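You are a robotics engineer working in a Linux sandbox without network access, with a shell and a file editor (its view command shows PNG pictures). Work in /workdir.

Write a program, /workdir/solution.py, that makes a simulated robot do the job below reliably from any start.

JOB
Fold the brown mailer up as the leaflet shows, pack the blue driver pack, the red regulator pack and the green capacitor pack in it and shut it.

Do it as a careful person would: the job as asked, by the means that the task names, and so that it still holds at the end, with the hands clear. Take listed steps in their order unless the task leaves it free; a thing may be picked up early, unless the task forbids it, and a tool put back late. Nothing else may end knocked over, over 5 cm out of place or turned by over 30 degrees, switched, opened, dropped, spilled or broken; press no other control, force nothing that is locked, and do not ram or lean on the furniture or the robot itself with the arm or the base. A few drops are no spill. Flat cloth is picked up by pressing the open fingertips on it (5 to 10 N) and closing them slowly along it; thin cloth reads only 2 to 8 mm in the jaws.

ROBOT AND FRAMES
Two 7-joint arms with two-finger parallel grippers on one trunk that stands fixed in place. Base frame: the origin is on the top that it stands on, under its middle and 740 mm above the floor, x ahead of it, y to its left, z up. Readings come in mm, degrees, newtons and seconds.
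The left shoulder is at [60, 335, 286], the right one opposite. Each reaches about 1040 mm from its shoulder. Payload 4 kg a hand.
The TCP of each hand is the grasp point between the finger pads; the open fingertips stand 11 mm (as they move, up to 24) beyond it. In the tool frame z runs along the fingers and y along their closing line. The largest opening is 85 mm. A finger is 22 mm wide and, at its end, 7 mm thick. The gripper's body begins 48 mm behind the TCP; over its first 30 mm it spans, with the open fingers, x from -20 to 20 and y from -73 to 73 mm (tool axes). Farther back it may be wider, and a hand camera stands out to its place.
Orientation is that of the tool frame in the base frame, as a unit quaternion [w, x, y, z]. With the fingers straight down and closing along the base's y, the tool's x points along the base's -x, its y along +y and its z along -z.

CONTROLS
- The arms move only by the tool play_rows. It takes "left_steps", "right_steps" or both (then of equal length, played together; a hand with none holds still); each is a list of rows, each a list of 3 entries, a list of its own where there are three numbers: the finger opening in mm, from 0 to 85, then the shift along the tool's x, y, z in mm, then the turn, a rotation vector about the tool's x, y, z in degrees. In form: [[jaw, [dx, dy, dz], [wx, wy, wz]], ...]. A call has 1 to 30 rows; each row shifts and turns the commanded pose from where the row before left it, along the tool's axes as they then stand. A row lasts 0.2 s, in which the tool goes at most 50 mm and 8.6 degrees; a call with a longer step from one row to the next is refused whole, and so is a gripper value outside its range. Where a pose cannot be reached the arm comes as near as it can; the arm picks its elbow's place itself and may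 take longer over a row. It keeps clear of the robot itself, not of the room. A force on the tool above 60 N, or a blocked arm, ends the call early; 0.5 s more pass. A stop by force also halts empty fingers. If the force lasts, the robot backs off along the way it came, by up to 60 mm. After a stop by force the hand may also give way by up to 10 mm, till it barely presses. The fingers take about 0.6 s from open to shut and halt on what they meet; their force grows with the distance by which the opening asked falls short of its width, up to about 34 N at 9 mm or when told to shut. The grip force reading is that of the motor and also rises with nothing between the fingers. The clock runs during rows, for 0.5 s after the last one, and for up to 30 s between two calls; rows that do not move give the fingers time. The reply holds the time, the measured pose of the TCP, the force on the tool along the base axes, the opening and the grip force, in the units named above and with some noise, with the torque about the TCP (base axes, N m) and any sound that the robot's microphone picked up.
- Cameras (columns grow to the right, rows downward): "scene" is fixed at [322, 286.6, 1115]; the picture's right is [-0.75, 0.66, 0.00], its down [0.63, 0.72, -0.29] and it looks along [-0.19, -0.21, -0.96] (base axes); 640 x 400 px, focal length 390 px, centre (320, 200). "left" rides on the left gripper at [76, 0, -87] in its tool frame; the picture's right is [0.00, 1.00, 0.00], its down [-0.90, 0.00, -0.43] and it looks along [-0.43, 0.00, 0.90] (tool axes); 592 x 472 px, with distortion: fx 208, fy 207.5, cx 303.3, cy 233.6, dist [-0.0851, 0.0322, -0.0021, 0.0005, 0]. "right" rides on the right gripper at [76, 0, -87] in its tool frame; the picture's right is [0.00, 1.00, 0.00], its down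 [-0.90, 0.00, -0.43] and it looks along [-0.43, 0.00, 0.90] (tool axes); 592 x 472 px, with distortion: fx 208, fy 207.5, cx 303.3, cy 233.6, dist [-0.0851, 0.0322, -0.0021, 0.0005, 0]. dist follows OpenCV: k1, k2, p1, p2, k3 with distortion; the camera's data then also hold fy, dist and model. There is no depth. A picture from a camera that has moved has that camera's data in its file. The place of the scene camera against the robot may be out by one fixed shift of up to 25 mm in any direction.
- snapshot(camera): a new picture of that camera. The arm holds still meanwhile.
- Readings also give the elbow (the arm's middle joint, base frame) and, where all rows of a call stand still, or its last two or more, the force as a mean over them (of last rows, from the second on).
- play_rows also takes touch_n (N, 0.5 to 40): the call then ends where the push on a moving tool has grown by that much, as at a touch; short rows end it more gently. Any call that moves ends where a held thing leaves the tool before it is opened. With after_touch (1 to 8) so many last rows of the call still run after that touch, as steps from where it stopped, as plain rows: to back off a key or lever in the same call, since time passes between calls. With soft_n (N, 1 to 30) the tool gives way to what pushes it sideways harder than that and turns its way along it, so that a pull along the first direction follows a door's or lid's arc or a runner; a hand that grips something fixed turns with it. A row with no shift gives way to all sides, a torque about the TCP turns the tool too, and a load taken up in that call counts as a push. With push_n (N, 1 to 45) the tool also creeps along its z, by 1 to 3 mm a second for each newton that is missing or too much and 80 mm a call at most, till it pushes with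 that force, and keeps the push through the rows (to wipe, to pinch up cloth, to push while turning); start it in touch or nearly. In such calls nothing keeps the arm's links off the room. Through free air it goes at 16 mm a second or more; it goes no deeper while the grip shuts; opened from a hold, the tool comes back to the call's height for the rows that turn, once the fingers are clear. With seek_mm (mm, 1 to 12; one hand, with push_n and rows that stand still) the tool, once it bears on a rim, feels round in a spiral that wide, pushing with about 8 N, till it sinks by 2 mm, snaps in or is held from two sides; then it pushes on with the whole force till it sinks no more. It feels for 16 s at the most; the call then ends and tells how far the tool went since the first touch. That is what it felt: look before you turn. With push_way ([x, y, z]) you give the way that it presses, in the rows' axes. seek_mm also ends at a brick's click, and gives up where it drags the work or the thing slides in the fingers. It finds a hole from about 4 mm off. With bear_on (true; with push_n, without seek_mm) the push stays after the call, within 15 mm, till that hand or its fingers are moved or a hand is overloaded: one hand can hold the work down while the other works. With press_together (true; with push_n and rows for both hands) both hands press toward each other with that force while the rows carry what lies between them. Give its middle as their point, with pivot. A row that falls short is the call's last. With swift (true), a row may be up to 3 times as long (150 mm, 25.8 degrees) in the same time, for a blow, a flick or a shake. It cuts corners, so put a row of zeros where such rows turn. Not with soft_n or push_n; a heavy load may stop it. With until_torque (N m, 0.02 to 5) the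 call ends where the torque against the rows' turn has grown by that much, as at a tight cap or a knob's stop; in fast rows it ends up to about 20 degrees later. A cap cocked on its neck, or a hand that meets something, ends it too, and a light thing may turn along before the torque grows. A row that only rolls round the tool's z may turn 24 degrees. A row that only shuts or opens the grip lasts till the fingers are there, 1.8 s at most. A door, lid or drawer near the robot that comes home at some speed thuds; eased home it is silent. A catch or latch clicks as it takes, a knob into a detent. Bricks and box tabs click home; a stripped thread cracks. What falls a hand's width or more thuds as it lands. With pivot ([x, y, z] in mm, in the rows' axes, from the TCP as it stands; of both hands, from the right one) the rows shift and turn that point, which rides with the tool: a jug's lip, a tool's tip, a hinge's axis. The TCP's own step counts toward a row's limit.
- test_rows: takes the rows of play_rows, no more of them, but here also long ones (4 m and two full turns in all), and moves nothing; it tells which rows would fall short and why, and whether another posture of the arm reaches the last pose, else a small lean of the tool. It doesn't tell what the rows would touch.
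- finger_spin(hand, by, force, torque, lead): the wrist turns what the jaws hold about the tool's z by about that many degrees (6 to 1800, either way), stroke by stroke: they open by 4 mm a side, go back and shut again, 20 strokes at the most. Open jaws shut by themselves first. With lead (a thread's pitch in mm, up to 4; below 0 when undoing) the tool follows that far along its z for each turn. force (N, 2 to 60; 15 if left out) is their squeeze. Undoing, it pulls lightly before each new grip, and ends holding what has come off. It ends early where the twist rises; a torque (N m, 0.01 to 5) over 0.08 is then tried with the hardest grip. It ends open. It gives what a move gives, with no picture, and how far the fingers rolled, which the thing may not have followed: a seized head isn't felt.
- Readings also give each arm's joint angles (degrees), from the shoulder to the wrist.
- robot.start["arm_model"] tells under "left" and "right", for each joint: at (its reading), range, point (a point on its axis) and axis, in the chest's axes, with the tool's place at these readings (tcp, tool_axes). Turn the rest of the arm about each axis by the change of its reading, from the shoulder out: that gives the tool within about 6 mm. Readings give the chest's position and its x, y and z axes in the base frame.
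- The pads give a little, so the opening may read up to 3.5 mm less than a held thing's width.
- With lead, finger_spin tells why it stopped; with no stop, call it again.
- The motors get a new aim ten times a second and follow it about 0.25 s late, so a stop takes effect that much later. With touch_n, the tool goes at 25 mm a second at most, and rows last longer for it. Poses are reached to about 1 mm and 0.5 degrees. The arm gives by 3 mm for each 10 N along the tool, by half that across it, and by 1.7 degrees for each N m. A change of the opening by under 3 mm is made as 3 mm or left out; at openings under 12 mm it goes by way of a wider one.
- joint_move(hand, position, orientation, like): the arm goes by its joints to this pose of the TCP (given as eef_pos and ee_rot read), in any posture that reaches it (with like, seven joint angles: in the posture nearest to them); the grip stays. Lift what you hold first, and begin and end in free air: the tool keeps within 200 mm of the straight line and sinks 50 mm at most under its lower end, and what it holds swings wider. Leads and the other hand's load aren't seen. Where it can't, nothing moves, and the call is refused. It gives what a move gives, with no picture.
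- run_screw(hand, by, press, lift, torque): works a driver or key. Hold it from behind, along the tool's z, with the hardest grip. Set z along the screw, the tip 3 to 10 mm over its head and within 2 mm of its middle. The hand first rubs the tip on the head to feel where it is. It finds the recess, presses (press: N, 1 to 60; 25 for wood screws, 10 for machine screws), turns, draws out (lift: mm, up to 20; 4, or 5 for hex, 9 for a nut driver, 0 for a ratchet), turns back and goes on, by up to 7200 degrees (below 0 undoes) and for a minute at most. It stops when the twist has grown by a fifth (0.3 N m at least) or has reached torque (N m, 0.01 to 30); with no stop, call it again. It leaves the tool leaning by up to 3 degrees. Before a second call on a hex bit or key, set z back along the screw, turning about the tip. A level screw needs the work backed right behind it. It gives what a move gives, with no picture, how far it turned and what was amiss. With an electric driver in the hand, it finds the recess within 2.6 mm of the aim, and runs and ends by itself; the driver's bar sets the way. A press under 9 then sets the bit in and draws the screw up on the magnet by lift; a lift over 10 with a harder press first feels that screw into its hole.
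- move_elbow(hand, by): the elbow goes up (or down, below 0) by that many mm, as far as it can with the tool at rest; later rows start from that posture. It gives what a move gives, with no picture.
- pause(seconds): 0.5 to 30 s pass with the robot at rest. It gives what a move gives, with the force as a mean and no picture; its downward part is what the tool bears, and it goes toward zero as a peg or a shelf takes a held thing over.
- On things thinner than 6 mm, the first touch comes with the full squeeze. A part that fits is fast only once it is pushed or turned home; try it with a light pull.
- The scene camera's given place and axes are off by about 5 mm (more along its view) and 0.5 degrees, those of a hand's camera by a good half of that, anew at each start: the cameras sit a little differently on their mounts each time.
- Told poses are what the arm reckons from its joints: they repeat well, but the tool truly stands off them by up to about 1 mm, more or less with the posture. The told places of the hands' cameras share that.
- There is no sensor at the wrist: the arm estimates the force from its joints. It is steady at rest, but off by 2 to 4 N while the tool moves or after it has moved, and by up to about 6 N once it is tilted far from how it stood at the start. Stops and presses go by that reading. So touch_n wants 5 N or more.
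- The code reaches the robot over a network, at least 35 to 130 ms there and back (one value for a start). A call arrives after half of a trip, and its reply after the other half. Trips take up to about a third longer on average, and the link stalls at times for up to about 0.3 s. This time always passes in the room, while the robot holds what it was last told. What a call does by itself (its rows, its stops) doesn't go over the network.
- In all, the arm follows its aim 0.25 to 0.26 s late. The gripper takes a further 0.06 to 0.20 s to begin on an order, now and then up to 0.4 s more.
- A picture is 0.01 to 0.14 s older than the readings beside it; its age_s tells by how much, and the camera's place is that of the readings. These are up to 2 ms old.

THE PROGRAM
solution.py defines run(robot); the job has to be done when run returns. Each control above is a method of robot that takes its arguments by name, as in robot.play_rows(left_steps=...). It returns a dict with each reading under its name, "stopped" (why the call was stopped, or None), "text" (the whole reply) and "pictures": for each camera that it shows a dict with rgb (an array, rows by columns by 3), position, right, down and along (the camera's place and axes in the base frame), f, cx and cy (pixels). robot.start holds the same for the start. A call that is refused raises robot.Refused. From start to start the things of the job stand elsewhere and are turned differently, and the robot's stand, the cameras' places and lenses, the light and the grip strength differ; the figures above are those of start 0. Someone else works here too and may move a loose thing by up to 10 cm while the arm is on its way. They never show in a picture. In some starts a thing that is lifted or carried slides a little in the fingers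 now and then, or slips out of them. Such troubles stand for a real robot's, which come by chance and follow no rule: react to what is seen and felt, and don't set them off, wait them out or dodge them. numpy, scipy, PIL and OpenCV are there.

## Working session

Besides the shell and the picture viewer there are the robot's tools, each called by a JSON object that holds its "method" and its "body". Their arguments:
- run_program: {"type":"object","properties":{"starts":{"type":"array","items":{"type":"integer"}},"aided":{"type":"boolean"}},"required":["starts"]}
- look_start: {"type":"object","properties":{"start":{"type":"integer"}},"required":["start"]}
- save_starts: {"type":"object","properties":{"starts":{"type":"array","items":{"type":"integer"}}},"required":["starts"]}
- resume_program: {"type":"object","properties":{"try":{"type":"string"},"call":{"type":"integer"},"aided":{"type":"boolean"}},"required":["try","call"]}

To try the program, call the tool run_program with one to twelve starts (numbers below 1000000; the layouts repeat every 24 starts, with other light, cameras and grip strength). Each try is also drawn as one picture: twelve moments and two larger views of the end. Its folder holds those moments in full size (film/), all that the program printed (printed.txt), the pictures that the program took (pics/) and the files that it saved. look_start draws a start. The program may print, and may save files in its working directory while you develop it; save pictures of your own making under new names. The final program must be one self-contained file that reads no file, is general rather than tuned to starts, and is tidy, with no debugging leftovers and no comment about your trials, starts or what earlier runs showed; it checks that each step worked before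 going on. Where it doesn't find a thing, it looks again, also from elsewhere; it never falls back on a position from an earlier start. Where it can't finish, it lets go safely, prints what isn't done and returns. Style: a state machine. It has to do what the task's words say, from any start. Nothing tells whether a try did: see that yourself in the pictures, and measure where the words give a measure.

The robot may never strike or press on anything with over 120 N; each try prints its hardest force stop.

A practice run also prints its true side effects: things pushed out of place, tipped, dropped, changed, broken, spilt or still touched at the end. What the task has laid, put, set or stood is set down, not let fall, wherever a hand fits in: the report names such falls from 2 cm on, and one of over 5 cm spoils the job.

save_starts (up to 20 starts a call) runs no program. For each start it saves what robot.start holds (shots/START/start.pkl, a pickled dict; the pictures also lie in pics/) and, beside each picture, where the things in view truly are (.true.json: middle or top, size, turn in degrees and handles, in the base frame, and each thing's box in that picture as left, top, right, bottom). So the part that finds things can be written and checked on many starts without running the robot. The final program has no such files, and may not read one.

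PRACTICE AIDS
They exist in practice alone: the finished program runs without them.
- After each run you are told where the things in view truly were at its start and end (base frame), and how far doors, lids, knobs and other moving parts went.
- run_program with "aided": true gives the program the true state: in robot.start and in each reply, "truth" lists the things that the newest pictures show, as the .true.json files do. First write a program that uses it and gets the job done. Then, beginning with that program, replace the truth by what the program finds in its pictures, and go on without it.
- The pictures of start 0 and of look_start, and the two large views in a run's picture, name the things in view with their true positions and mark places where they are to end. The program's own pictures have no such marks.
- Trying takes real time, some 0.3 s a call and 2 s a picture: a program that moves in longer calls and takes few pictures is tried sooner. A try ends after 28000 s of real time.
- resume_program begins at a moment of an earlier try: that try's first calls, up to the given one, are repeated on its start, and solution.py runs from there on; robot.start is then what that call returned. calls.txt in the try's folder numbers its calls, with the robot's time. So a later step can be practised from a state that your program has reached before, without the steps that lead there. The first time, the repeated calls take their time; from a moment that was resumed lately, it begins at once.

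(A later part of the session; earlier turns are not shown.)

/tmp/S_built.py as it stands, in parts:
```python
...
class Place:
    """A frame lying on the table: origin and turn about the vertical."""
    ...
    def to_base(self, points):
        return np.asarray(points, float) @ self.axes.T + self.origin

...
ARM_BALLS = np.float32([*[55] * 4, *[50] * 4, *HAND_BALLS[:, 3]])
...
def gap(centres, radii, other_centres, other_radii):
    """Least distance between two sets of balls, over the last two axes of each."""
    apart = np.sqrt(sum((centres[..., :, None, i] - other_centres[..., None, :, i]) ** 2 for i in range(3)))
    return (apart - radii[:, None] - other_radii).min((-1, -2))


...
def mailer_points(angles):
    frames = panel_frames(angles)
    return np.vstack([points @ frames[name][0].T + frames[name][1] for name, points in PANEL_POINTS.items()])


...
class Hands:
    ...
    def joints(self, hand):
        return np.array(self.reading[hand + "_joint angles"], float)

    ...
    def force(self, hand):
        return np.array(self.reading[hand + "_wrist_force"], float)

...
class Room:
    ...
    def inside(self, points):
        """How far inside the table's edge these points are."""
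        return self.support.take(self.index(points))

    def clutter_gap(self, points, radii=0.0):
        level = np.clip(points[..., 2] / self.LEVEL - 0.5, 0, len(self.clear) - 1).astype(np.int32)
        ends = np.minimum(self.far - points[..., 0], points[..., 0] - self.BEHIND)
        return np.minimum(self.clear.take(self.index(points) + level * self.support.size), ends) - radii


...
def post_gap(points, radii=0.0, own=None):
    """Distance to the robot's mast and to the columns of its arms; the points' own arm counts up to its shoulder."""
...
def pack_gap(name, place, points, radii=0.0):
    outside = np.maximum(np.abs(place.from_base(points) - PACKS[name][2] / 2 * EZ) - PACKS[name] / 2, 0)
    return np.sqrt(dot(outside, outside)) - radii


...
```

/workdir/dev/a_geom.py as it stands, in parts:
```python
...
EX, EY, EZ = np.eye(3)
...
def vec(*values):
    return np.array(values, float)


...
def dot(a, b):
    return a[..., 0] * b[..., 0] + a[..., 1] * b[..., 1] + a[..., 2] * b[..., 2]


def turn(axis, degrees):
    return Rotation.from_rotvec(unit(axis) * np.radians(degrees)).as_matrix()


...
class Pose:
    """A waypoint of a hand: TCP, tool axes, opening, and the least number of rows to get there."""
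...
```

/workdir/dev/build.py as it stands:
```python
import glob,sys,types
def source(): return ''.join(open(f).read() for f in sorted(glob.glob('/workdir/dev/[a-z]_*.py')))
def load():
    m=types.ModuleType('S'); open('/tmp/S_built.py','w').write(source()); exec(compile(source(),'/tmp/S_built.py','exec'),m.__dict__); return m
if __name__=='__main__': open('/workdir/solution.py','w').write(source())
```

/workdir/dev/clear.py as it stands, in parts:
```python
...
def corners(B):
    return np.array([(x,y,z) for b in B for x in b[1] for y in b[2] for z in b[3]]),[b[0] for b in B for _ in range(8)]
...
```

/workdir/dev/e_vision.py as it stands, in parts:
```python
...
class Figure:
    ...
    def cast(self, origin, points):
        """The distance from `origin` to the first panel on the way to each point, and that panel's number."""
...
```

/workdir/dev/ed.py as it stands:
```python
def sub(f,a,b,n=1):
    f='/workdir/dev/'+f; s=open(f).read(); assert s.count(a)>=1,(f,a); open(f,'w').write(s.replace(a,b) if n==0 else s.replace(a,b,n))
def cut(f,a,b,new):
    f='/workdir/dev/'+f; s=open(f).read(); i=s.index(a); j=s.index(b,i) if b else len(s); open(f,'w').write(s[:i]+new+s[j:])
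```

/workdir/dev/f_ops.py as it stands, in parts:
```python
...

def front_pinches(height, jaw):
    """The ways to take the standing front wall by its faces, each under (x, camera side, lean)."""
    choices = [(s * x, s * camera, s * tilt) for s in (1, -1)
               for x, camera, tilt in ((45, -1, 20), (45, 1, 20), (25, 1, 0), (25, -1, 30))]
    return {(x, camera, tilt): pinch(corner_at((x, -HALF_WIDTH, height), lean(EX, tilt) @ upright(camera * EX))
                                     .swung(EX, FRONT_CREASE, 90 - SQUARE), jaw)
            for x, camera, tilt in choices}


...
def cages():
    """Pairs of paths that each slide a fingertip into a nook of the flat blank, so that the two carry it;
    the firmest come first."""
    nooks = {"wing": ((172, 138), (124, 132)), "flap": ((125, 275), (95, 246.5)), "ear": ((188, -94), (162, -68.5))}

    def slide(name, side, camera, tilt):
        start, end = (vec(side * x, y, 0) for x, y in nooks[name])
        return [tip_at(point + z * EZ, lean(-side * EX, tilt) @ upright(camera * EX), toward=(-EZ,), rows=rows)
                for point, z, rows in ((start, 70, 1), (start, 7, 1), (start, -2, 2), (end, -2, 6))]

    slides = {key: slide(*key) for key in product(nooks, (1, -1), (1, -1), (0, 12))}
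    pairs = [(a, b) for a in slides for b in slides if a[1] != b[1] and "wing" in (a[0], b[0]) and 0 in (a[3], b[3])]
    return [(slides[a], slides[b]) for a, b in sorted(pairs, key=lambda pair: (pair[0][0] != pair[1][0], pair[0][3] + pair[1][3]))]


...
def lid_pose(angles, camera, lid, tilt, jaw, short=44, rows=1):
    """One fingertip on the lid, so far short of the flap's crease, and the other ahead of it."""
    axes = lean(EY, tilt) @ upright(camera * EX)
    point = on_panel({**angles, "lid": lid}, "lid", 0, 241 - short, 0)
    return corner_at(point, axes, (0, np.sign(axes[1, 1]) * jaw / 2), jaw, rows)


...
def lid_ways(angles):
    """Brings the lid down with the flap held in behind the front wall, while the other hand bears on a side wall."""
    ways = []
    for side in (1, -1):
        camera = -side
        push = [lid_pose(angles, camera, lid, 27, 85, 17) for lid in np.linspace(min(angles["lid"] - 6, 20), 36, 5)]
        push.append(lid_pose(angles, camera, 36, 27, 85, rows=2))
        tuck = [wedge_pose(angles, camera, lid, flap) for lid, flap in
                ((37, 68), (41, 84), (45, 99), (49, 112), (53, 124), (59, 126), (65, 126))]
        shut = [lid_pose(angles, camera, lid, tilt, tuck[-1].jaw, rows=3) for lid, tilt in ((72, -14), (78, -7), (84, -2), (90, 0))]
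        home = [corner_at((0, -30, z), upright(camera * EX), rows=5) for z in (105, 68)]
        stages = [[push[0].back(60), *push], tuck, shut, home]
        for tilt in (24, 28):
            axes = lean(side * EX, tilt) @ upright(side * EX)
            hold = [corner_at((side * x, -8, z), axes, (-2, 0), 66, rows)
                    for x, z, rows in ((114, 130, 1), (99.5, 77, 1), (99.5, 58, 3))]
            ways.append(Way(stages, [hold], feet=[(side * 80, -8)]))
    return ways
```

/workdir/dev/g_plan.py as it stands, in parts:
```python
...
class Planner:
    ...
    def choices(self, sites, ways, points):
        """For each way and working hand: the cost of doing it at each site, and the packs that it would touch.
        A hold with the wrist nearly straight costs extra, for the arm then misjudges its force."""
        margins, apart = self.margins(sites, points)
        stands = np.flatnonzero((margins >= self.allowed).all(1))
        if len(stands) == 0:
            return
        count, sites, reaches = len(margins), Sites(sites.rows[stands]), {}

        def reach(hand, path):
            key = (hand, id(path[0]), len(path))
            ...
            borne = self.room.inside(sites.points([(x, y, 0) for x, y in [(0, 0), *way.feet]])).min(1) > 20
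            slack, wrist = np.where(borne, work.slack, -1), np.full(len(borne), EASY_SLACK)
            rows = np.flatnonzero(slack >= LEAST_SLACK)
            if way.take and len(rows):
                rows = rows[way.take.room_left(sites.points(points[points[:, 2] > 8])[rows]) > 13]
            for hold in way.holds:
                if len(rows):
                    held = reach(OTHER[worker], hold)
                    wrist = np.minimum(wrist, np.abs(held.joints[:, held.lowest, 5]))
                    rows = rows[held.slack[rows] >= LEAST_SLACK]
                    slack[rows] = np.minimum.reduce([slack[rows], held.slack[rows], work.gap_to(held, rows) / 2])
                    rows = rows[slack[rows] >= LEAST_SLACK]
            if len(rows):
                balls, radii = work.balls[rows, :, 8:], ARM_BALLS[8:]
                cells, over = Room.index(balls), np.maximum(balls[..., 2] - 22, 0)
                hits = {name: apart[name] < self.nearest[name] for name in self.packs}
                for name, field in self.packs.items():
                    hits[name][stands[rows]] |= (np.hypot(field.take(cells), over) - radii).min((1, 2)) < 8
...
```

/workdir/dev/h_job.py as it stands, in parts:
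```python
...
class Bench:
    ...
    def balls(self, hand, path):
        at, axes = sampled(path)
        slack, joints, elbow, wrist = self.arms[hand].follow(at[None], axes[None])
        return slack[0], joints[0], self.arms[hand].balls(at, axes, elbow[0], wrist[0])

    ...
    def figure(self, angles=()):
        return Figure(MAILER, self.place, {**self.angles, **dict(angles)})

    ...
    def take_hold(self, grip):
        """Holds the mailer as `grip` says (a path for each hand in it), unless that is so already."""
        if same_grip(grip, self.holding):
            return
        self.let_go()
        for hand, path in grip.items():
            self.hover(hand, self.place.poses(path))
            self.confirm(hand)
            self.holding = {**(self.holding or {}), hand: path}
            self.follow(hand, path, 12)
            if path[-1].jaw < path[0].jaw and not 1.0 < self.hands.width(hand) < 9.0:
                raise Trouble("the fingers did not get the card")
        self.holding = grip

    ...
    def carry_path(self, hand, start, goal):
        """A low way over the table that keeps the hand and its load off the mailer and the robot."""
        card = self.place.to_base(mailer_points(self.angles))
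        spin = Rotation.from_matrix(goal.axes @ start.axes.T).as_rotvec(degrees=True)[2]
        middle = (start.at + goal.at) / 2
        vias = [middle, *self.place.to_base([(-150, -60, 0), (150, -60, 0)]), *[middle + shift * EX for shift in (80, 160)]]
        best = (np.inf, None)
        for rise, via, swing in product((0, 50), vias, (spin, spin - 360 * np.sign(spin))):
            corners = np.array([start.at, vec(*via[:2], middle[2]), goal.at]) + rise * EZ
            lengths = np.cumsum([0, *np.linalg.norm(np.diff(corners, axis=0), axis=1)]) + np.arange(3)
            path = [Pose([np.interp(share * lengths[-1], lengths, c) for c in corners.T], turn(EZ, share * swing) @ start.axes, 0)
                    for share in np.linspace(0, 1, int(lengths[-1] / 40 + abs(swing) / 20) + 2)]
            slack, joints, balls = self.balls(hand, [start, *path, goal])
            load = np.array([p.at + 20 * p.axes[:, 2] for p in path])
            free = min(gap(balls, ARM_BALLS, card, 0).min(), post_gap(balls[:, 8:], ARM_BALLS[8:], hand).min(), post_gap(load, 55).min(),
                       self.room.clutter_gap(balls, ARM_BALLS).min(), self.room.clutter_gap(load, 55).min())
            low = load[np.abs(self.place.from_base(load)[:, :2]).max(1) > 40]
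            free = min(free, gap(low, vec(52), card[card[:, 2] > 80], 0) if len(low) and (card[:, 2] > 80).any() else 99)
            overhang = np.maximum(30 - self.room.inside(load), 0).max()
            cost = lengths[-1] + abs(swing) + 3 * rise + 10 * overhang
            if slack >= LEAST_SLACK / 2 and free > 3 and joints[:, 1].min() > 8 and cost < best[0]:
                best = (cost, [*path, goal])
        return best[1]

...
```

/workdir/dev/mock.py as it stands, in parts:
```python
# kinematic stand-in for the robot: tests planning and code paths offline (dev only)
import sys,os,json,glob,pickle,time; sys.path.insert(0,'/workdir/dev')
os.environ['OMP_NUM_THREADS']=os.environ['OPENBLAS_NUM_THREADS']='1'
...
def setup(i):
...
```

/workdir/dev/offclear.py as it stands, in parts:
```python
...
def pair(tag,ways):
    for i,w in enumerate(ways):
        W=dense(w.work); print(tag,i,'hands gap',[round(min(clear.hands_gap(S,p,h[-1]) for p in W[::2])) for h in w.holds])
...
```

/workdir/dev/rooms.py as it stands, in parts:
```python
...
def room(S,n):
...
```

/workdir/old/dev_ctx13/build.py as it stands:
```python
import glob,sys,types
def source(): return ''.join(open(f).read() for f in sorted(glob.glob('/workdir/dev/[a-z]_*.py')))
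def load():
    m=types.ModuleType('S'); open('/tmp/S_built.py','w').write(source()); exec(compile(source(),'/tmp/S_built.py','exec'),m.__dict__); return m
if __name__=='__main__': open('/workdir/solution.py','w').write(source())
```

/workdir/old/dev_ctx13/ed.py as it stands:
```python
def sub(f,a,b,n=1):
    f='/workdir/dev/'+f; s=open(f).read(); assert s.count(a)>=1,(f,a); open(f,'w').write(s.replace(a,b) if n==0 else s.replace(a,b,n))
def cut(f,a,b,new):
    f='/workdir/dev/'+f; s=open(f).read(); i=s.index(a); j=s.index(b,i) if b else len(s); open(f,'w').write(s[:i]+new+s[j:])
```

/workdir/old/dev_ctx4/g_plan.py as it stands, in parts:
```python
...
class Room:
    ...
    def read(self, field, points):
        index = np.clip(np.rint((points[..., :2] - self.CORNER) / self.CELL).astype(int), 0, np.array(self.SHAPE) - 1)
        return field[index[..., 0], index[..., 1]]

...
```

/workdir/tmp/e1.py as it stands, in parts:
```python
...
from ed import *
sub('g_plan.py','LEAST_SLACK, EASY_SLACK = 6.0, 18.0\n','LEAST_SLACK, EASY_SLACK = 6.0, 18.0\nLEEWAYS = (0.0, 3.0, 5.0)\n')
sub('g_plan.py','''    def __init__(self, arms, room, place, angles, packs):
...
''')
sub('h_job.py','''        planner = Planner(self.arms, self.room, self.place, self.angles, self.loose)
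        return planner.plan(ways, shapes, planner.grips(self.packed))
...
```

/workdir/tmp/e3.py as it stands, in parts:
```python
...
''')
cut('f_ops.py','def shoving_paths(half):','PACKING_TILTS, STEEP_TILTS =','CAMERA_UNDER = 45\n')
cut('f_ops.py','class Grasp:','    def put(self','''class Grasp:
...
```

```bash
cd /workdir && cat > tmp/e2.py <<'E'
import sys; sys.path.insert(0,'/workdir/dev')
from ed import *
sub('g_plan.py','''A hold with the wrist nearly straight costs extra, for the arm then misjudges its force."""''','''To press on the card with the wrist nearly straight costs extra, for the arm then misjudges its force."""''')
sub('g_plan.py','''                    wrist = np.minimum(wrist, np.abs(held.joints[:, held.lowest, 5]))
''','''                    if len(hold) > 1 and not pinches(hold):
                        wrist = np.minimum(wrist, np.abs(held.joints[:, held.lowest, 5]))
''')
sub('f_ops.py','''def front_pinches(''','''def pinches(path):
    return path[-1].jaw < path[0].jaw


def front_pinches(''')
sub('h_job.py','if path[-1].jaw < path[0].jaw and not','if pinches(path) and not')
E
python3 tmp/e2.py && (time timeout 550 dev/py dev/mock.py 0 1 2 3 4 5 6 7 8 9 10 11 12 13 14 15 16 17 18 19 20 21 22 23) 2>&1 | sort -n > tmp/mock_after.txt; cat > tmp/cmp.py <<'E'
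import re
def rd(f): return {int(l.split()[0]):l.split()[5:] for l in open(f) if re.match(r'\s*\d+ t=',l)}
a,b=rd('/workdir/tmp/mock_before.txt'),rd('/workdir/tmp/mock_after.txt')
for k in sorted(b):
    if a[k]!=b[k]:
        i=next((i for i,(x,y) in enumerate(zip(a[k],b[k])) if x!=y),0)
        print(k,len(a[k]),len(b[k]),a[k][i:i+2],b[k][i:i+2], 'TROUBLE' if 'TROUBLE' in ' '.join(b[k]) else '', 'SLACK' if 'SLACK' in b[k] else '')
E
python3 tmp/cmp.py; grep -c SLACK tmp/mock_before.txt; grep "^15" tmp/mock_after.txt
```

```text
0 14 14 ['fr:l11', 'ba:l1*1(200,97,-34)'] ['fr:r11', 'ba:l1*1(200,97,-34)']  
1 14 14 ['fr:r6*1(313,-148,3)', 'ba:l1*1(315,-288,3)'] ['fr:r9*1(313,-148,3)', 'ba:l1*1(315,-288,3)']  
6 14 14 ['fr:r5', 'ba:l1*1(298,-20,-7)'] ['fr:r3', 'ba:l1*1(298,-20,-7)']  
7 13 13 ['fr:r0', 'ba:l1*1(313,-52,-9)'] ['fr:r3', 'ba:l1*1(313,-52,-9)']  
9 11 13 ['TROUBLE(front_wall)', 'no'] ['fr:r3', 'ba:l1*1(323,-56,-4)']  
15 13 13 ['fr:r0', 'ba:l1*1(347,-155,-0)'] ['fr:r3', 'ba:l1*1(367,-155,-0)']  
18 13 13 ['li:l2*1(388,77,77)'] ['li:l2*1(388,97,84)']  
19 13 13 ['fr:l11', 'ba:l1*1(280,17,-5)'] ['fr:r11', 'ba:l1*1(280,17,-5)']  
21 13 13 ['ba:l1*1(331,-113,3)', 'ea:r0*1(333,-113,-43)'] ['ba:l1*1(351,-113,3)', 'ea:r0*1(353,-113,-43)']  
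0
15 t=843 calls=260 cpu=14 mem=369  fr:r3 ba:l1*1(367,-155,-0) ea:r0*1(344,-138,-45) ea:r0*1(263,-98,119) si:r0*1(265,-99,127) si:l0*1(325,-99,80) pa:r1 pa:r2 pa:r0 fl:l3*1(350,-99,72) wi:l9*1(368,-97,65) wi:r3*1(370,-95,103) li:r0
```

```bash
cd /workdir && cat > tmp/cov.py <<'E'
import sys,os; sys.path.insert(0,'/workdir/dev')
import mock, numpy as np
S=mock.S
def one(seed):
    R=np.random.default_rng(seed+5000)
    for k in range(50):
        m,j=mock.setup(seed); a=R.uniform(0,360); d=R.uniform(30,100)
        j.place=S.Place(j.place.x+d*S.cos(a),j.place.y+d*S.sin(a),j.place.yaw+R.uniform(-10,10))
        pts=j.place.to_base(S.mailer_points(j.angles))
        if S.post_gap(pts).min()>0 and j.room.clutter_gap(pts).min()>0 and j.room.inside(j.place.origin[None])[0]>60 and j.room.inside(j.place.to_base([(0,120,0)]))[0]>20 and all(S.pack_gap(n,p,pts).min()>2 for n,p in j.loose.items()): break
    else: return
    p0=(j.place.x,j.place.y,j.place.yaw); j.state='make_room'
    try:
        for n in range(40):
            if j.state=='ears': break
            j.state=getattr(j,j.state)()
    except S.Trouble as e: print(seed,seed%24,np.round(p0),j.out,j.state,e,flush=True); return 0
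    return 1
if __name__=='__main__':
    from multiprocessing import Pool
    p=Pool(2); r=p.map(one,range(1000,1120),1); print(r.count(1),r.count(0),r.count(None),flush=True); p.terminate(); os._exit(0)
E
time timeout 570 dev/py tmp/cov.py
```

```text
49 0 71
real	6m10.581s
user	11m28.617s
sys	0m38.080s
```

```bash
cd /workdir && python3 dev/build.py && python3 dev/lint.py; cat dev/a_geom.py dev/c_model.py
```

```text
long lines [(535, 131), (661, 131), (872, 131), (1145, 132), (1943, 137)] lines 2242
['# Its frame: origin under the middle of the bottom, x along the length, y toward the lid.', "# How much a pixel looks like each thing, by its red and blue tints against the table's.", '# -- looking', '# -- holding the mailer', '# -- packs']
"""Folds the brown mailer, packs the three packs in it and shuts it.

A model of the card, with an angle for each crease, is fitted to the hand cameras' pictures before and after each
step. The steps' hand paths are given in the mailer's own frame; a planner picks the hand for each and slides the
mailer to where both arms can do it. `Job`, at the end of the file, is the state machine. Units: mm, degrees, N, s.
"""

import re
from collections import Counter
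from itertools import groupby, product

import cv2
import numpy as np
from scipy import ndimage, sparse
from scipy.sparse.csgraph import dijkstra
from scipy.spatial import cKDTree
from scipy.spatial.transform import Rotation

HANDS = ("left", "right")
OTHER = {"left": "right", "right": "left"}
SIDE = {"left": 1, "right": -1}
EX, EY, EZ = np.eye(3)


# ---------------------------------------------------------------- geometry

def vec(*values):
    return np.array(values, float)


def unit(v):
    return np.asarray(v, float) / np.linalg.norm(v)


def dot(a, b):
    return a[..., 0] * b[..., 0] + a[..., 1] * b[..., 1] + a[..., 2] * b[..., 2]


def turn(axis, degrees):
    return Rotation.from_rotvec(unit(axis) * np.radians(degrees)).as_matrix()


def cos(degrees):
    return np.cos(np.radians(degrees))


def sin(degrees):
    return np.sin(np.radians(degrees))


def wrap(degrees):
    return degrees - 360.0 * np.rint(degrees / 360.0)


def upright(camera_side):
    """Tool orientation with the fingers straight down and the camera on the given side."""
    x = unit([camera_side[0], camera_side[1], 0.0])
    return np.column_stack([x, np.cross(-EZ, x), -EZ])


def lean(toward, degrees):
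    """Rotation that tips the wrist of an upright hand toward a level direction."""
    return turn(np.cross(EZ, toward), degrees)


class Place:
    """A frame lying on the table: origin and turn about the vertical."""

    def __init__(self, x, y, yaw):
        self.x, self.y, self.yaw = float(x), float(y), float(yaw)
        self.origin = vec(x, y, 0)
        self.axes = turn(EZ, yaw)

    def to_base(self, points):
        return np.asarray(points, float) @ self.axes.T + self.origin

    def from_base(self, points):
        return (np.asarray(points, float) - self.origin) @ self.axes

    def poses(self, path):
        return [Pose(self.to_base(p.at), self.axes @ p.axes, p.jaw, p.rows) for p in path]

    def near(self, other, distance, degrees):
        return np.linalg.norm(self.origin - other.origin) < distance and abs(wrap(self.yaw - other.yaw)) < degrees


class Pose:
    """A waypoint of a hand: TCP, tool axes, opening, and the least number of rows to get there."""

    def __init__(self, at, axes, jaw, rows=1):
        self.at, self.axes, self.jaw, self.rows = np.asarray(at, float), axes, float(jaw), rows

    def moved(self, shift=(0, 0, 0), jaw=None, rows=1):
        return Pose(self.at + np.asarray(shift, float), self.axes, self.jaw if jaw is None else jaw, rows)

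    def back(self, distance, jaw=None, rows=1):
        return self.moved(-distance * self.axes[:, 2], jaw, rows)

    def raised(self, height):
        return self.moved((0, 0, max(0.0, height - self.at[2])))

    def swung(self, axis, centre, degrees, rows=1):
        spin = turn(axis, degrees)
        return Pose(centre + spin @ (self.at - centre), spin @ self.axes, self.jaw, rows)

    def kept(self, seconds):
        return self.moved(rows=round(5 * seconds))


FINGER_HALF_WIDTH = 11.0
FINGER_THICKNESS = 7.5


def tip_reach(jaw):
    """How far the fingertips stand beyond the TCP at this opening."""
    return np.sqrt(57.15 ** 2 - (jaw / 2 - 5.3) ** 2) - 32.9


def tip_corners(axes, jaw, finger=None):
    """Corners of the fingertips' ends from the TCP; `finger` is a direction that picks one of the two."""
    sides = (-1, 1) if finger is None else (np.sign(axes[:, 1] @ finger),)
    corners = [(sx * FINGER_HALF_WIDTH, sy * (jaw / 2 + t), tip_reach(jaw))
               for sx in (-1, 1) for sy in sides for t in (0, FINGER_THICKNESS)]
    return np.array(corners) @ axes.T


def tip_at(point, axes, jaw=0.0, toward=(), finger=None, rows=1):
    """The pose that puts the middle of the fingertip at `point`, or, along each of the
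    mutually square directions in `toward`, its foremost corner."""
    corners = tip_corners(axes, jaw, finger)
    offset = corners.mean(0)
    for direction in toward:
        offset = offset + direction * ((corners @ direction).max() - offset @ direction)
    return Pose(np.asarray(point, float) - offset, axes, jaw, rows)


def angle_between(a, b):
    return np.degrees(np.arccos(np.clip((np.sum(a.axes * b.axes) - 1) / 2, -1, 1)))


def between(a, b, share):
    spin = Rotation.from_matrix(a.axes.T @ b.axes).as_rotvec()
    return Pose(a.at + share * (b.at - a.at), a.axes @ Rotation.from_rotvec(share * spin).as_matrix(),
                a.jaw + share * (b.jaw - a.jaw))


def spread(start, path, step, swing):
    """The path cut into steps of at most `step` mm and `swing` degrees."""
    poses = []
    for goal in path:
        angle = angle_between(start, goal)
        count = int(max(goal.rows, np.ceil(np.linalg.norm(goal.at - start.at) / step), np.ceil(angle / swing)))
        for i in range(1, count + 1):
            poses.append(between(start, goal, i / count).moved(jaw=goal.jaw))
        start = goal
    return poses



# ---------------------------------------------------------------- the mailer
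# Its frame: origin under the middle of the bottom, x along the length, y toward the lid.

CARD = 3.0
HALF_LENGTH, HALF_WIDTH, WALL = 98.0, 59.0, 67.0
EAR_CREASE, WING_CREASE = 95.0, 87.0
SIDE_PANELS = ("outer", "top", "inner")


def mirrored(half):
    return half + [(-x, y) for x, y in reversed(half)]


def mailer_panels():
    """name: (parent, point on the crease, way from the crease into the panel, flat outline)"""
    panels = {
        "bottom": (None, (0, 0), (0, 1), mirrored([(98, -59), (98, 59)])),
        "front": ("bottom", (0, -59), (0, -1),
                  mirrored([(4, -115), (9, -119), (12, -126), (95, -126), (95, -59)])),
        "back": ("bottom", (0, 59), (0, 1), mirrored([(95, 59), (95, 126)])),
        "lid": ("back", (0, 126), (0, 1), mirrored([(87, 126), (87, 241)])),
        "flap": ("lid", (0, 241), (0, 1), mirrored([(83, 241), (83, 280), (80, 292), (72, 300), (60, 303)])),
    }
    for s in (1, -1):
        for name, parent, crease, outline in (
                ("front ear", "front", 95, [(95, -61), (150, -61), (150, -108.5), (124, -123), (95, -123)]),
                ("back ear", "back", 95, [(95, 61), (150, 61), (150, 108.5), (124, 123), (95, 123)]),
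                ("outer", "bottom", 98, [(98, -60.5), (165, -60.5), (165, 60.5), (98, 60.5)]),
                ("top", ("outer", s), 165, [(165, -56), (172, -56), (172, 56), (165, 56)]),
                ("inner", ("top", s), 172, [(172, -56), (237, -54), (237, -42), (239, -42), (239, -20), (237, -20),
                                            (237, 20), (239, 20), (239, 42), (237, 42), (237, 54), (172, 56)]),
                ("wing", "lid", 87, [(87, 129), (102, 132), (116, 141), (132, 159), (145, 179), (145, 214), (87, 235)])):
            panels[name, s] = (parent, (s * crease, 0), (s, 0), [(s * x, y) for x, y in outline])
    return panels


PANELS = mailer_panels()


def panel_frames(angles, panels=PANELS):
    """For each panel the turn and shift that take it from the flat blank to where it stands."""
    frames = {"bottom": (np.eye(3), np.zeros(3))}
    for name, (parent, point, way, _) in panels.items():
        if parent is not None:
            fold = cv2.Rodrigues(np.radians(angles.get(name, 0.0)) * vec(way[1], -way[0], 0))[0]
            pivot = vec(*point, CARD / 2)
            axes, shift = frames[parent]
            frames[name] = (axes @ fold, axes @ (pivot - fold @ pivot) + shift)
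    return frames


def on_panel(angles, name, x, y, z=CARD / 2):
    axes, shift = panel_frames(angles)[name]
    return axes @ vec(x, y, z) + shift


def panel_points(outline, step):
    """Points along a panel's outline and over its face."""
    corners = np.array(outline, np.float32)
    points = [p for a, b in zip(corners, np.roll(corners, -1, 0))
              for p in np.linspace(a, b, int(np.linalg.norm(b - a) / step) + 1, endpoint=False)]
    xs, ys = (np.arange(low + step, high - step / 2, 1.5 * step) for low, high in zip(corners.min(0), corners.max(0)))
    points += [(x, y) for x in xs for y in ys if cv2.pointPolygonTest(corners, (float(x), float(y)), False) > 0]
    return np.column_stack([points, np.full(len(points), CARD / 2)])


PANEL_POINTS = {name: panel_points(panel[3], 30) for name, panel in PANELS.items()}


def mailer_points(angles):
    frames = panel_frames(angles)
    return np.vstack([points @ frames[name][0].T + frames[name][1] for name, points in PANEL_POINTS.items()])


PACKS = {"red": vec(75, 46, 22), "green": vec(70, 36, 22), "blue": vec(100, 40, 22)}


def carton_panels(size):
    """A pack as a small folded carton; all its creases stand square."""
    x, y, high = (size - CARD) * (0.5, 0.5, 1)
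    panels = {"bottom": (None, (0, 0), (0, 1), mirrored([(x, -y), (x, y)]))}
    for s in (1, -1):
        panels["side", s] = ("bottom", (0, s * y), (0, s), mirrored([(x, s * y), (x, s * (y + high))]))
        panels["end", s] = ("bottom", (s * x, 0), (s, 0), [(s * x, -y), (s * (x + high), -y), (s * (x + high), y), (s * x, y)])
    panels["top"] = (("side", 1), (0, y + high), (0, 1), mirrored([(x, y + high), (x, 3 * y + high)]))
    return panels
```

```bash
cd /workdir && cat dev/e_vision.py; awk 'length>125{print FILENAME":"FNR": "length}' dev/[a-z]_*.py
```

```text
# ---------------------------------------------------------------- seeing

MOUNT_DOUBT = vec(2.5, 2.5, 2.5, 0.3, 0.3, 0.3)
POST_BALLS = np.array([(0, 0, z, 55 if z < 100 else 32) for z in range(20, 700, 30)]
                      + [(60, 330 * side, z, 52) for side in (1, -1) for z in range(20, 330, 40)], float)


def gripper_balls(pose, laden):
    """Balls (x, y, z, radius) that cover a hand's fingers, and its load."""
    fingers = [(0, side * (pose.jaw / 2 + y), tip_reach(pose.jaw) - z, radius)
               for side in (1, -1) for y, z, radius in ((4, 9, 16), (5, 23, 17), (12, 41, 24))]
    balls = np.array(fingers + [(0, y, -65, 31) for y in range(-56, 57, 28)] + [(0, 0, 12, 56)] * laden)
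    return np.column_stack([pose.at + balls[:, :3] @ pose.axes.T, balls[:, 3]])


def ramp(values, start, end):
    return np.clip((values - start) / (end - start), 0, 1)


def tints(rgb):
    """Red and blue against green, on a scale that shade does not change."""
    logs = np.log(np.float32(rgb) + 6)
    return logs[..., ::2] - logs[..., 1:2]


# How much a pixel looks like each thing, by its red and blue tints against the table's.
LIKENESS = {
    "table": lambda r, b: ramp(np.hypot(r, b), 0.15, 0.07),
    "floor": lambda r, b: ramp(b - r, -0.12, -0.04) * ramp(b, 0.08, 0.15),
    "card": lambda r, b: ramp(r, 0.08, 0.32) * ramp(b, 0.12, 0.0),
    "pack": lambda r, b: ramp(np.hypot(r, b), 0.05, 0.2) * ramp(np.hypot(r - 0.39, b + 0.09), 0.05, 0.2),
    "red": lambda r, b: ramp(r, 0.35, 0.65) * ramp(b, -0.1, 0.0),
    "green": lambda r, b: ramp(r + b, -0.08, -0.28) * ramp(r, 0.15, 0.0),
    "pale green": lambda r, b: ramp(r, 0.2, 0.08) * ramp(r + b, 0.25, 0.1),
    "blue": lambda r, b: ramp(b - r, 0.1, 0.3) * ramp(b, 0.15, 0.3),
}


class Camera:
    """What the survey finds out about a hand's camera: how it sits off its given place, and the table's tints."""

    def __init__(self):
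        self.mount, self.table = np.zeros(6), None

    def balance(self, views):
        red, blue = np.vstack([view.tints[view.clear] for view in views]).T
        green = (red < -0.1) & (red + blue < -0.28)
        self.table = np.float32([np.median(red[green]), np.median(blue[green])])


class View:
    """One picture, halved if it is taken from close by; what the balls (x, y, z, radius) hide is left out."""

    def __init__(self, picture, camera, balls):
        scale = 0.5 if picture["position"][2] < 290 else 1.0
        rgb = cv2.resize(np.float32(picture["rgb"]), None, fx=scale, fy=scale, interpolation=cv2.INTER_AREA)
        self.camera, self.images, self.dimmest = camera, {"rgb": rgb}, 20 * scale
        self.tints = cv2.GaussianBlur(tints(rgb), (3, 3), 0.6)
        self.given = np.array(picture["position"], float), np.array([picture[k] for k in ("right", "down", "along")], float)
        self.focal, self.centre = scale * vec(picture["f"], picture["fy"]), scale * (vec(picture["cx"], picture["cy"]) + 0.5) - 0.5
        self.dist = np.array(picture["dist"], float)
        rows, columns = self.tints.shape[:2]
        pixels = np.stack(np.meshgrid(np.arange(1.5, columns, 4), np.arange(1.5, rows, 4)), -1)
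        rays = cv2.undistortPoints(((pixels - self.centre) / self.focal).reshape(-1, 1, 2), np.eye(3), self.dist)[:, 0]
        rays = np.column_stack([rays, np.ones(len(rays))])
        centres = (balls[:, :3] - self.given[0]) @ self.given[1].T
        ahead = np.maximum(rays / np.linalg.norm(rays, axis=1, keepdims=True) @ centres.T, 0)
        clear = (dot(centres, centres) - ahead ** 2 > balls[:, 3] ** 2).all(1)
        self.clear = clear.reshape(pixels.shape[:2]).repeat(4, 0).repeat(4, 1)[:rows, :columns]

    def frame(self):
        (origin, axes), mount = self.given, self.camera.mount
        return origin + mount[:3] @ axes, cv2.Rodrigues(np.radians(mount[3:]))[0] @ axes

    def project(self, points):
        origin, axes = self.frame()
        x, y, z = np.moveaxis((points - origin.astype(points.dtype)) @ axes.T.astype(points.dtype), -1, 0)
        x, y = (np.clip(t / np.maximum(z, 1), -2.5, 2.5) for t in (x, y))
        (k1, k2, p1, p2, k3), square = self.dist.tolist(), x * x + y * y
        scale = 1 + square * (k1 + square * (k2 + square * k3)) + 2 * (p1 * y + p2 * x)
        return np.stack([x * scale + p2 * square, y * scale + p1 * square], -1) * self.focal + self.centre

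    def image(self, kind):
        """The picture, or its likeness to a kind of thing; that is not a number where the view is hidden."""
        if kind not in self.images:
            likeness = LIKENESS[kind](*np.moveaxis(self.tints - self.camera.table, -1, 0))
            self.images[kind] = np.float32(np.where(self.clear & (self.images["rgb"][..., 1] > self.dimmest), likeness, np.nan))
        return self.images[kind]

    def sample(self, kind, pixels):
        flat = np.float32(pixels).reshape(-1, 2)
        padded = np.pad(flat, ((0, 1000 - len(flat) % 1000), (0, 0))).reshape(-1, 1000, 2)
        values = cv2.remap(self.image(kind), padded, None, cv2.INTER_LINEAR, borderValue=np.nan)
        return values.reshape(-1, *values.shape[2:])[:len(flat)].reshape(*pixels.shape[:-1], *values.shape[2:])


def seen_as(kind, views, points):
    """For each view, how much the points look like that kind of thing."""
    return np.array([view.sample(kind, view.project(np.float32(points))) for view in views])


def mean_seen(values, axis, unseen=0.0):
    known = np.isfinite(values)
    return (np.where(known, values, 0).sum(axis) + 0.2 * unseen) / (known.sum(axis) + 0.2)


class Body:
    """A thing folded from flat panels, with points along all their edges. `colour` tells it from other things
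    and `kind` from its background; `core` are points that lie on it however it is turned."""

    def __init__(self, panels, kind, colour, core, step):
        self.panels, self.kind, self.colour, self.core, self.step = panels, kind, colour, np.array(core, float), step
        self.sheet, rows = np.full((700, 700), 255, np.uint8), []
        for index, (_, _, _, outline) in enumerate(panels.values()):
            corners = np.array(outline, float)
            cv2.fillPoly(self.sheet, [np.int32(np.rint(corners[:, ::-1])) + 350], index)
            sense = np.sign(cv2.contourArea(np.float32(corners), oriented=True))
            for a, b in zip(corners, np.roll(corners, -1, 0)):
                count, out = round(np.linalg.norm(b - a) / step), sense * np.cross(unit([*(b - a), 0]), EZ)
                rows += [[index, *(a + (i + 0.5) / count * (b - a)), CARD / 2, *out] for i in range(count)]
        rows = np.array(rows)
        self.panel, self.points, self.out = rows[:, 0].astype(int), rows[:, 1:4], rows[:, 4:]


class Figure:
    """A body at a place and with its creases at given angles."""

    def __init__(self, body, place, angles):
        self.body, self.place, self.angles = body, place, angles
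        axes, shifts = zip(*panel_frames(angles, body.panels).values())
        self.axes, self.shifts = place.axes @ np.array(axes), place.to_base(shifts)
        self.points = np.einsum("nij,nj->ni", self.axes[body.panel], body.points) + self.shifts[body.panel]
        self.out = np.einsum("nij,nj->ni", self.axes[body.panel], body.out)
        self.normals = self.axes[body.panel, :, 2]

    def cast(self, origin, points):
        """The distance from `origin` to the first panel on the way to each point, and that panel's number."""
        rays = (points - origin) / np.linalg.norm(points - origin, axis=1, keepdims=True) @ self.axes
        start = (origin - self.shifts)[:, None] @ self.axes
        depth = (CARD / 2 - start[..., 2]) / np.where(np.abs(rays[..., 2]) > 1e-6, rays[..., 2], 1e-6)
        i, j = (np.clip(start[..., k] + depth * rays[..., k] + 350.5, 0, 699).astype(int) for k in (0, 1))
        depth[self.body.sheet[i, j] != np.arange(len(depth))[:, None]] = np.inf
        return depth.min(0), depth.argmin(0)

    def cover(self, view):
        """The pixels within the figure that look like it, less those that do not."""
        mask = np.zeros(view.clear.shape, np.uint8)
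        for pixels in np.split(view.project(self.points), np.flatnonzero(np.diff(self.body.panel)) + 1):
            cv2.fillPoly(mask, [np.int32(8 * pixels)], 1, shift=3)
        return np.nansum(2 * view.image(self.body.kind)[mask > 0] - 1)

    def score(self, views, reach=1.5):
        """How well the pictures bear the figure out: what speaks for it less what speaks against."""
        return sum(Edges(self, view, reach).score() + 0.03 * self.cover(view) for view in views)

    def support(self, views):
        """The share of its outline that the pictures show where it should be, and how much of it is in sight."""
        edges = [Edges(self, view, 2.0) for view in views]
        found = np.concatenate([e.strength[e.outline] for e in edges])
        return (found > 0.3).sum() / (len(found) + 1e-9), len(found)

    def borne_out(self, views, share):
        found, count = self.support(views)
        return found >= share and count >= 25

    def colourful(self, views):
        """Whether its colour shows on it."""
        points = (self.points - 2 * self.body.step * self.out)[self.points[:, 2] >= self.points[:, 2].max() - 0.1]
        return mean_seen(seen_as(self.body.colour, views, points), None) > 0.15


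class Edges:
    """The edges of a figure that one view should show, each matched with the likeliest edge in the
    picture within `reach` pixels. Edges between two of its own panels count less than its outline."""

    def __init__(self, figure, view, reach):
        origin, self.view = view.frame()[0], view
        far = np.linalg.norm(figure.points - origin, axis=1)
        sight = (figure.points - origin) / far[:, None]
        facing = dot(figure.normals, sight)
        across = figure.out * np.abs(facing)[:, None] - figure.normals * (dot(figure.out, sight) * np.sign(facing))[:, None]
        across /= np.linalg.norm(across, axis=1, keepdims=True) + 1e-9
        rim = across * (CARD / 2 * np.abs(dot(figure.normals, across)))[:, None]
        beyond, neighbour = figure.cast(origin, figure.points + rim + across * (2 * far / view.focal[0])[:, None])
        rim = np.where(np.isinf(beyond)[:, None], rim, -CARD / 2 * np.sign(facing)[:, None] * figure.normals)
        kept = np.flatnonzero((figure.cast(origin, figure.points - 1.5 * figure.out)[1] == figure.body.panel) & (beyond > far - 10)
                              & ((beyond > far + 10) | (np.abs(dot(figure.axes[neighbour, :, 2], figure.normals)) < 0.8)))
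        points = figure.points[kept] + rim[kept]
        pixels = view.project(points)
        along = view.project(points + np.cross(figure.normals, figure.out)[kept]) - pixels
        ways = along[:, ::-1] * (1, -1) / (np.linalg.norm(along, axis=1, keepdims=True) + 1e-9)
        ways *= np.sign(((view.project(points + across[kept]) - pixels) * ways).sum(1, keepdims=True))
        offsets = np.arange(-reach - 2, reach + 2.1, 0.5)
        lines = pixels[:, None] + offsets[:, None] * ways[:, None]
        like = view.sample(figure.body.kind, lines)
        seen = np.isfinite(like).all(1)
        like, rgb, outline = like[seen], view.sample("rgb", lines[seen]), np.isinf(beyond[kept[seen]])
        step = rgb[:, 4:-2] - rgb[:, 2:-4]
        contrast = np.sqrt(dot(step, step)) / (rgb[:, 3:-3].mean(2) + 40)
        if figure.body is MAILER:
            redness = rgb[outline, :, 0] - rgb[outline, :, 1]
            contrast[outline] = (redness[:, 1:-5] - redness[:, 5:-1]) / 70
        likely = np.where(outline[:, None], ramp(like[:, :-6] - like[:, 6:], 0, 0.6), like[:, :-6])
        response = contrast * likely
        peak = 1 + (response[:, 1:-1] * (1 - 0.5 * (offsets[4:-4] / reach) ** 2)).argmax(1)
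        low, mid, high = (contrast[np.arange(len(peak)), peak + k] for k in (-1, 0, 1))
        self.offset = offsets[peak + 3] + 0.5 * np.clip((high - low) / np.maximum(2 * (2 * mid - low - high), 1e-3), -1, 1)
        self.strength = ramp(mid, 0.03, 0.18) * likely[np.arange(len(peak)), peak]
        self.index, self.rim, self.ways, self.outline = kept[seen], rim[kept[seen]], ways[seen], outline
        self.pixels = pixels[seen] + self.offset[:, None] * self.ways
        self.reach, self.worth = reach, np.where(outline, 1.0, 0.4)

    def score(self):
        return self.worth @ (self.strength * (1 - 0.3 * (self.offset / self.reach) ** 2) - 0.4)

    def misses(self, figure):
        return ((self.view.project(figure.points[self.index] + self.rim) - self.pixels) * self.ways).sum(1)


def fitted(figure, views, doubts, cameras=(), reaches=(6, 4, 3, 2, 2), place_doubt=10.0):
    """Moves a figure onto the edges in the pictures. `doubts` says by how many degrees each of the creases that
    may change could be off; the mounts of `cameras` are fitted along with it."""
    def figure_of(values):
        for camera, mount in zip(cameras, values[3 + len(doubts):].reshape(-1, 6)):
            camera.mount = mount
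        return Figure(figure.body, Place(*values[:3]), {**figure.angles, **dict(zip(doubts, values[3:]))})

    def misses(values):
        moved = figure_of(values)
        return np.concatenate([e.misses(moved) for e in edges])

    values = start = np.concatenate([[figure.place.x, figure.place.y, figure.place.yaw],
                                     [figure.angles[name] for name in doubts], *[camera.mount for camera in cameras]])
    doubt = np.concatenate([place_doubt * vec(1, 1, 0.6), list(doubts.values()), *[MOUNT_DOUBT for _ in cameras]])
    for reach in reaches:
        moved = figure_of(values)
        edges = [Edges(moved, view, reach) for view in views]
        miss, trust = misses(values), np.concatenate([e.strength * e.worth ** 2 for e in edges])
        slopes = np.column_stack([(misses(values + step) - miss) / 0.05 for step in 0.05 * np.eye(len(values))])
        change = np.zeros(len(values))
        for _ in range(4):
            weighted = slopes.T * trust / (1 + ((miss + slopes @ change) / (0.35 * reach)) ** 2)
            change = -np.linalg.solve(weighted @ slopes + np.diag(doubt ** -2), weighted @ miss + (values - start) / doubt ** 2)
        values = values + change
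    return figure_of(values)


def located(figure, views, centres, turns):
    """The figure at the best of these centres and turns, fitted to the pictures."""
    body, local = figure.body, Figure(figure.body, Place(0, 0, 0), figure.angles)
    inside, outside = local.points - 2 * body.step * local.out, local.points + 3 * body.step * local.out
    outside = outside[cKDTree(np.vstack([local.points, inside])[:, :2]).query(outside[:, :2])[0] > 2.8 * body.step]
    inside, outside = (points[::len(points) // 70 + 1] for points in (inside, outside))
    centres = centres[np.argsort(-mean_seen(seen_as(body.colour, views, centres[:, None] + body.core), (0, 2)))[:250]]
    sites = Sites([(x, y, yaw) for x, y, _ in centres for yaw in turns])
    worth = (mean_seen(mean_seen(seen_as(body.colour, views, sites.points(inside)), 0, 0.3), 1)
             - 0.6 * mean_seen(mean_seen(seen_as(body.kind, views, sites.points(outside)), 0, 0.3), 1))
    figures = []
    for _ in range(5):
        row = sites.rows[worth.argmax()]
        figures.append(fitted(Figure(body, Place(*row), figure.angles), views, {}, reaches=(8, 6, 4, 3, 2)))
        worth[(np.abs(sites.rows[:, :2] - row[:2]).max(1) < 25) & (np.abs(wrap(sites.rows[:, 2] - row[2])) < 25)] = -1
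    return max(figures, key=lambda found: found.score(views, 2.0))


def loose_creases(angles):
    """The creases that have been bent and are not held square by a rolled side wall."""
    rolled = [side for side in (1, -1) if angles["inner", side] == 90]
    held = [*product(("front ear", "back ear", *SIDE_PANELS), rolled), *["front"] * (len(rolled) == 2)]
    return [name for name, angle in angles.items() if angle != 0 and name not in held]


def squared(angles):
    """The angles with those that a rolled side wall fixes set square."""
    rolled = [side for side in (1, -1) if angles["outer", side] > 80 and sum(angles[name, side] for name in SIDE_PANELS) > 255]
    return {**angles, **dict.fromkeys(product(("front ear", "back ear", *SIDE_PANELS), rolled), 90.0)}


def unfolded(figure, views, outcomes):
    """The mailer after a step. Each outcome is a guess at the creases that the step bends, the first being the
    hoped one; they are tried over their whole range, though leaving the hope takes some evidence."""
    def bent(trial, angles):
        return Figure(MAILER, trial.place, {**trial.angles, **angles})

    def worth(trial, reach):
        doubt = sum(min(abs(trial.angles[name] - angle) / 5, 5) for name, angle in outcomes[0].items())
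        return trial.score(views, reach) - doubt + 5 * min(trial.points[:, 2].min() + 3, 0)

    figures = []
    for outcome in outcomes:
        trial = fitted(bent(figure, outcome), views, {}, reaches=(6, 4), place_doubt=1.0)
        loose = loose_creases({**trial.angles, **{name: angle or 1 for name, angle in outcome.items()}})
        for name in 2 * [name for name in outcome if name in loose and name[0] not in SIDE_PANELS]:
            trial = max((bent(trial, {name: angle}) for angle in range(-40, 126, 5)), key=lambda t: worth(t, 3.0))
        doubts = {name: 8.0 if name in outcome else 3.0 for name in loose}
        figures.append(fitted(trial, views, doubts, reaches=(4, 3, 2, 2)))
    return max(figures, key=lambda trial: worth(trial, 1.5))


MAILER = Body(PANELS, "card", "card", [(r * cos(a), r * sin(a), CARD) for a in range(0, 360, 30) for r in (50, 115)], 7)
STANCES = {"flat": [0, 1, 2], "on edge": [0, 2, 1], "on end": [1, 2, 0]}
CARTONS = {(name, stance): Body(carton_panels(size[order]), "pack", name,
                                [(12 * cos(a), 12 * sin(a), 22) for a in range(0, 360, 90)], 4)
           for name, size in PACKS.items() for stance, order in STANCES.items()}


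def pack_figure(name, place, stance="flat"):
    return Figure(CARTONS[name, stance], place, dict.fromkeys(CARTONS[name, stance].panels, 90.0))
dev/c_model.py:86: 127
dev/e_vision.py:62: 131
dev/e_vision.py:89: 128
dev/e_vision.py:188: 131
dev/e_vision.py:245: 128
dev/e_vision.py:277: 127
dev/f_ops.py:89: 131
dev/f_ops.py:146: 128
dev/f_ops.py:159: 128
dev/f_ops.py:262: 126
dev/f_ops.py:330: 127
dev/f_ops.py:362: 132
dev/g_plan.py:259: 128
dev/h_job.py:217: 126
dev/h_job.py:435: 130
dev/h_job.py:439: 137
```

```bash
cd /workdir && cat > tmp/e3.py <<'E'
import sys; sys.path.insert(0,'/workdir/dev')
from ed import *
sub('e_vision.py','''        self.focal, self.centre = scale * vec(picture["f"], picture["fy"]), scale * (vec(picture["cx"], picture["cy"]) + 0.5) - 0.5
''','''        self.focal = scale * vec(picture["f"], picture["fy"])
        self.centre = scale * (vec(picture["cx"], picture["cy"]) + 0.5) - 0.5
''')
sub('e_vision.py','''        kept = np.flatnonzero((figure.cast(origin, figure.points - 1.5 * figure.out)[1] == figure.body.panel) & (beyond > far - 10)
                              & ((beyond > far + 10) | (np.abs(dot(figure.axes[neighbour, :, 2], figure.normals)) < 0.8)))
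''','''        in_sight = (figure.cast(origin, figure.points - 1.5 * figure.out)[1] == figure.body.panel) & (beyond > far - 10)
        stands_out = (beyond > far + 10) | (np.abs(dot(figure.axes[neighbour, :, 2], figure.normals)) < 0.8)
        kept = np.flatnonzero(in_sight & stands_out)
''')
sub('f_ops.py','''    return [(slides[a], slides[b]) for a, b in sorted(pairs, key=lambda pair: (pair[0][0] != pair[1][0], pair[0][3] + pair[1][3]))]
''','''    pairs.sort(key=lambda pair: (pair[0][0] != pair[1][0], pair[0][3] + pair[1][3]))
    return [(slides[a], slides[b]) for a, b in pairs]
''')
sub('f_ops.py','''        shut = [lid_pose(angles, camera, lid, tilt, tuck[-1].jaw, rows=3) for lid, tilt in ((72, -14), (78, -7), (84, -2), (90, 0))]
''','''        shut = [lid_pose(angles, camera, lid, tilt, tuck[-1].jaw, rows=3)
                for lid, tilt in ((72, -14), (78, -7), (84, -2), (90, 0))]
''')
sub('h_job.py','''            path = [Pose([np.interp(share * lengths[-1], lengths, c) for c in corners.T], turn(EZ, share * swing) @ start.axes, 0)
''','''            path = [Pose([np.interp(share * lengths[-1], lengths, c) for c in corners.T],
                         turn(EZ, share * swing) @ start.axes, 0)
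''')
sub('h_job.py','''            free = min(gap(balls, ARM_BALLS, card, 0).min(), post_gap(balls[:, 8:], ARM_BALLS[8:], hand).min(), post_gap(load, 55).min(),
                       self.room.clutter_gap(balls, ARM_BALLS).min(), self.room.clutter_gap(load, 55).min())
''','''            free = min(gap(balls, ARM_BALLS, card, 0).min(),
                       post_gap(balls[:, 8:], ARM_BALLS[8:], hand).min(), post_gap(load, 55).min(),
                       self.room.clutter_gap(balls, ARM_BALLS).min(), self.room.clutter_gap(load, 55).min())
''')
f='/workdir/dev/a_geom.py'; s=open(f).read(); open(f,'w').write(s.rstrip('\n')+'\n')
E
python3 tmp/e3.py && python3 dev/build.py && python3 dev/lint.py | head -1; python3 -c "
s=open('solution.py').read(); print(s.count('\n\n\n\n'))
import solution"; dev/py dev/mock.py 9 4 | cut -c1-100; python3 dev/build.py; md5sum solution.py; cp solution.py old/solution_076.py
```

```text
long lines [] lines 2247
0
 9 t=831 calls=255 cpu=13 mem=271  fr:r3 ba:l1*1(323,-56,-4) ea:r1*1(302,-56,-43) ea:r0*1(341,6,106)
 4 t=965 calls=291 cpu=19 mem=396  fr:l3*1(356,267,-159)J[r>0,-600] ba:r6*1(381,303,172) ea:r0*1(360
2c9901748cf80dd88ee7f21fd1b76afd  solution.py
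```

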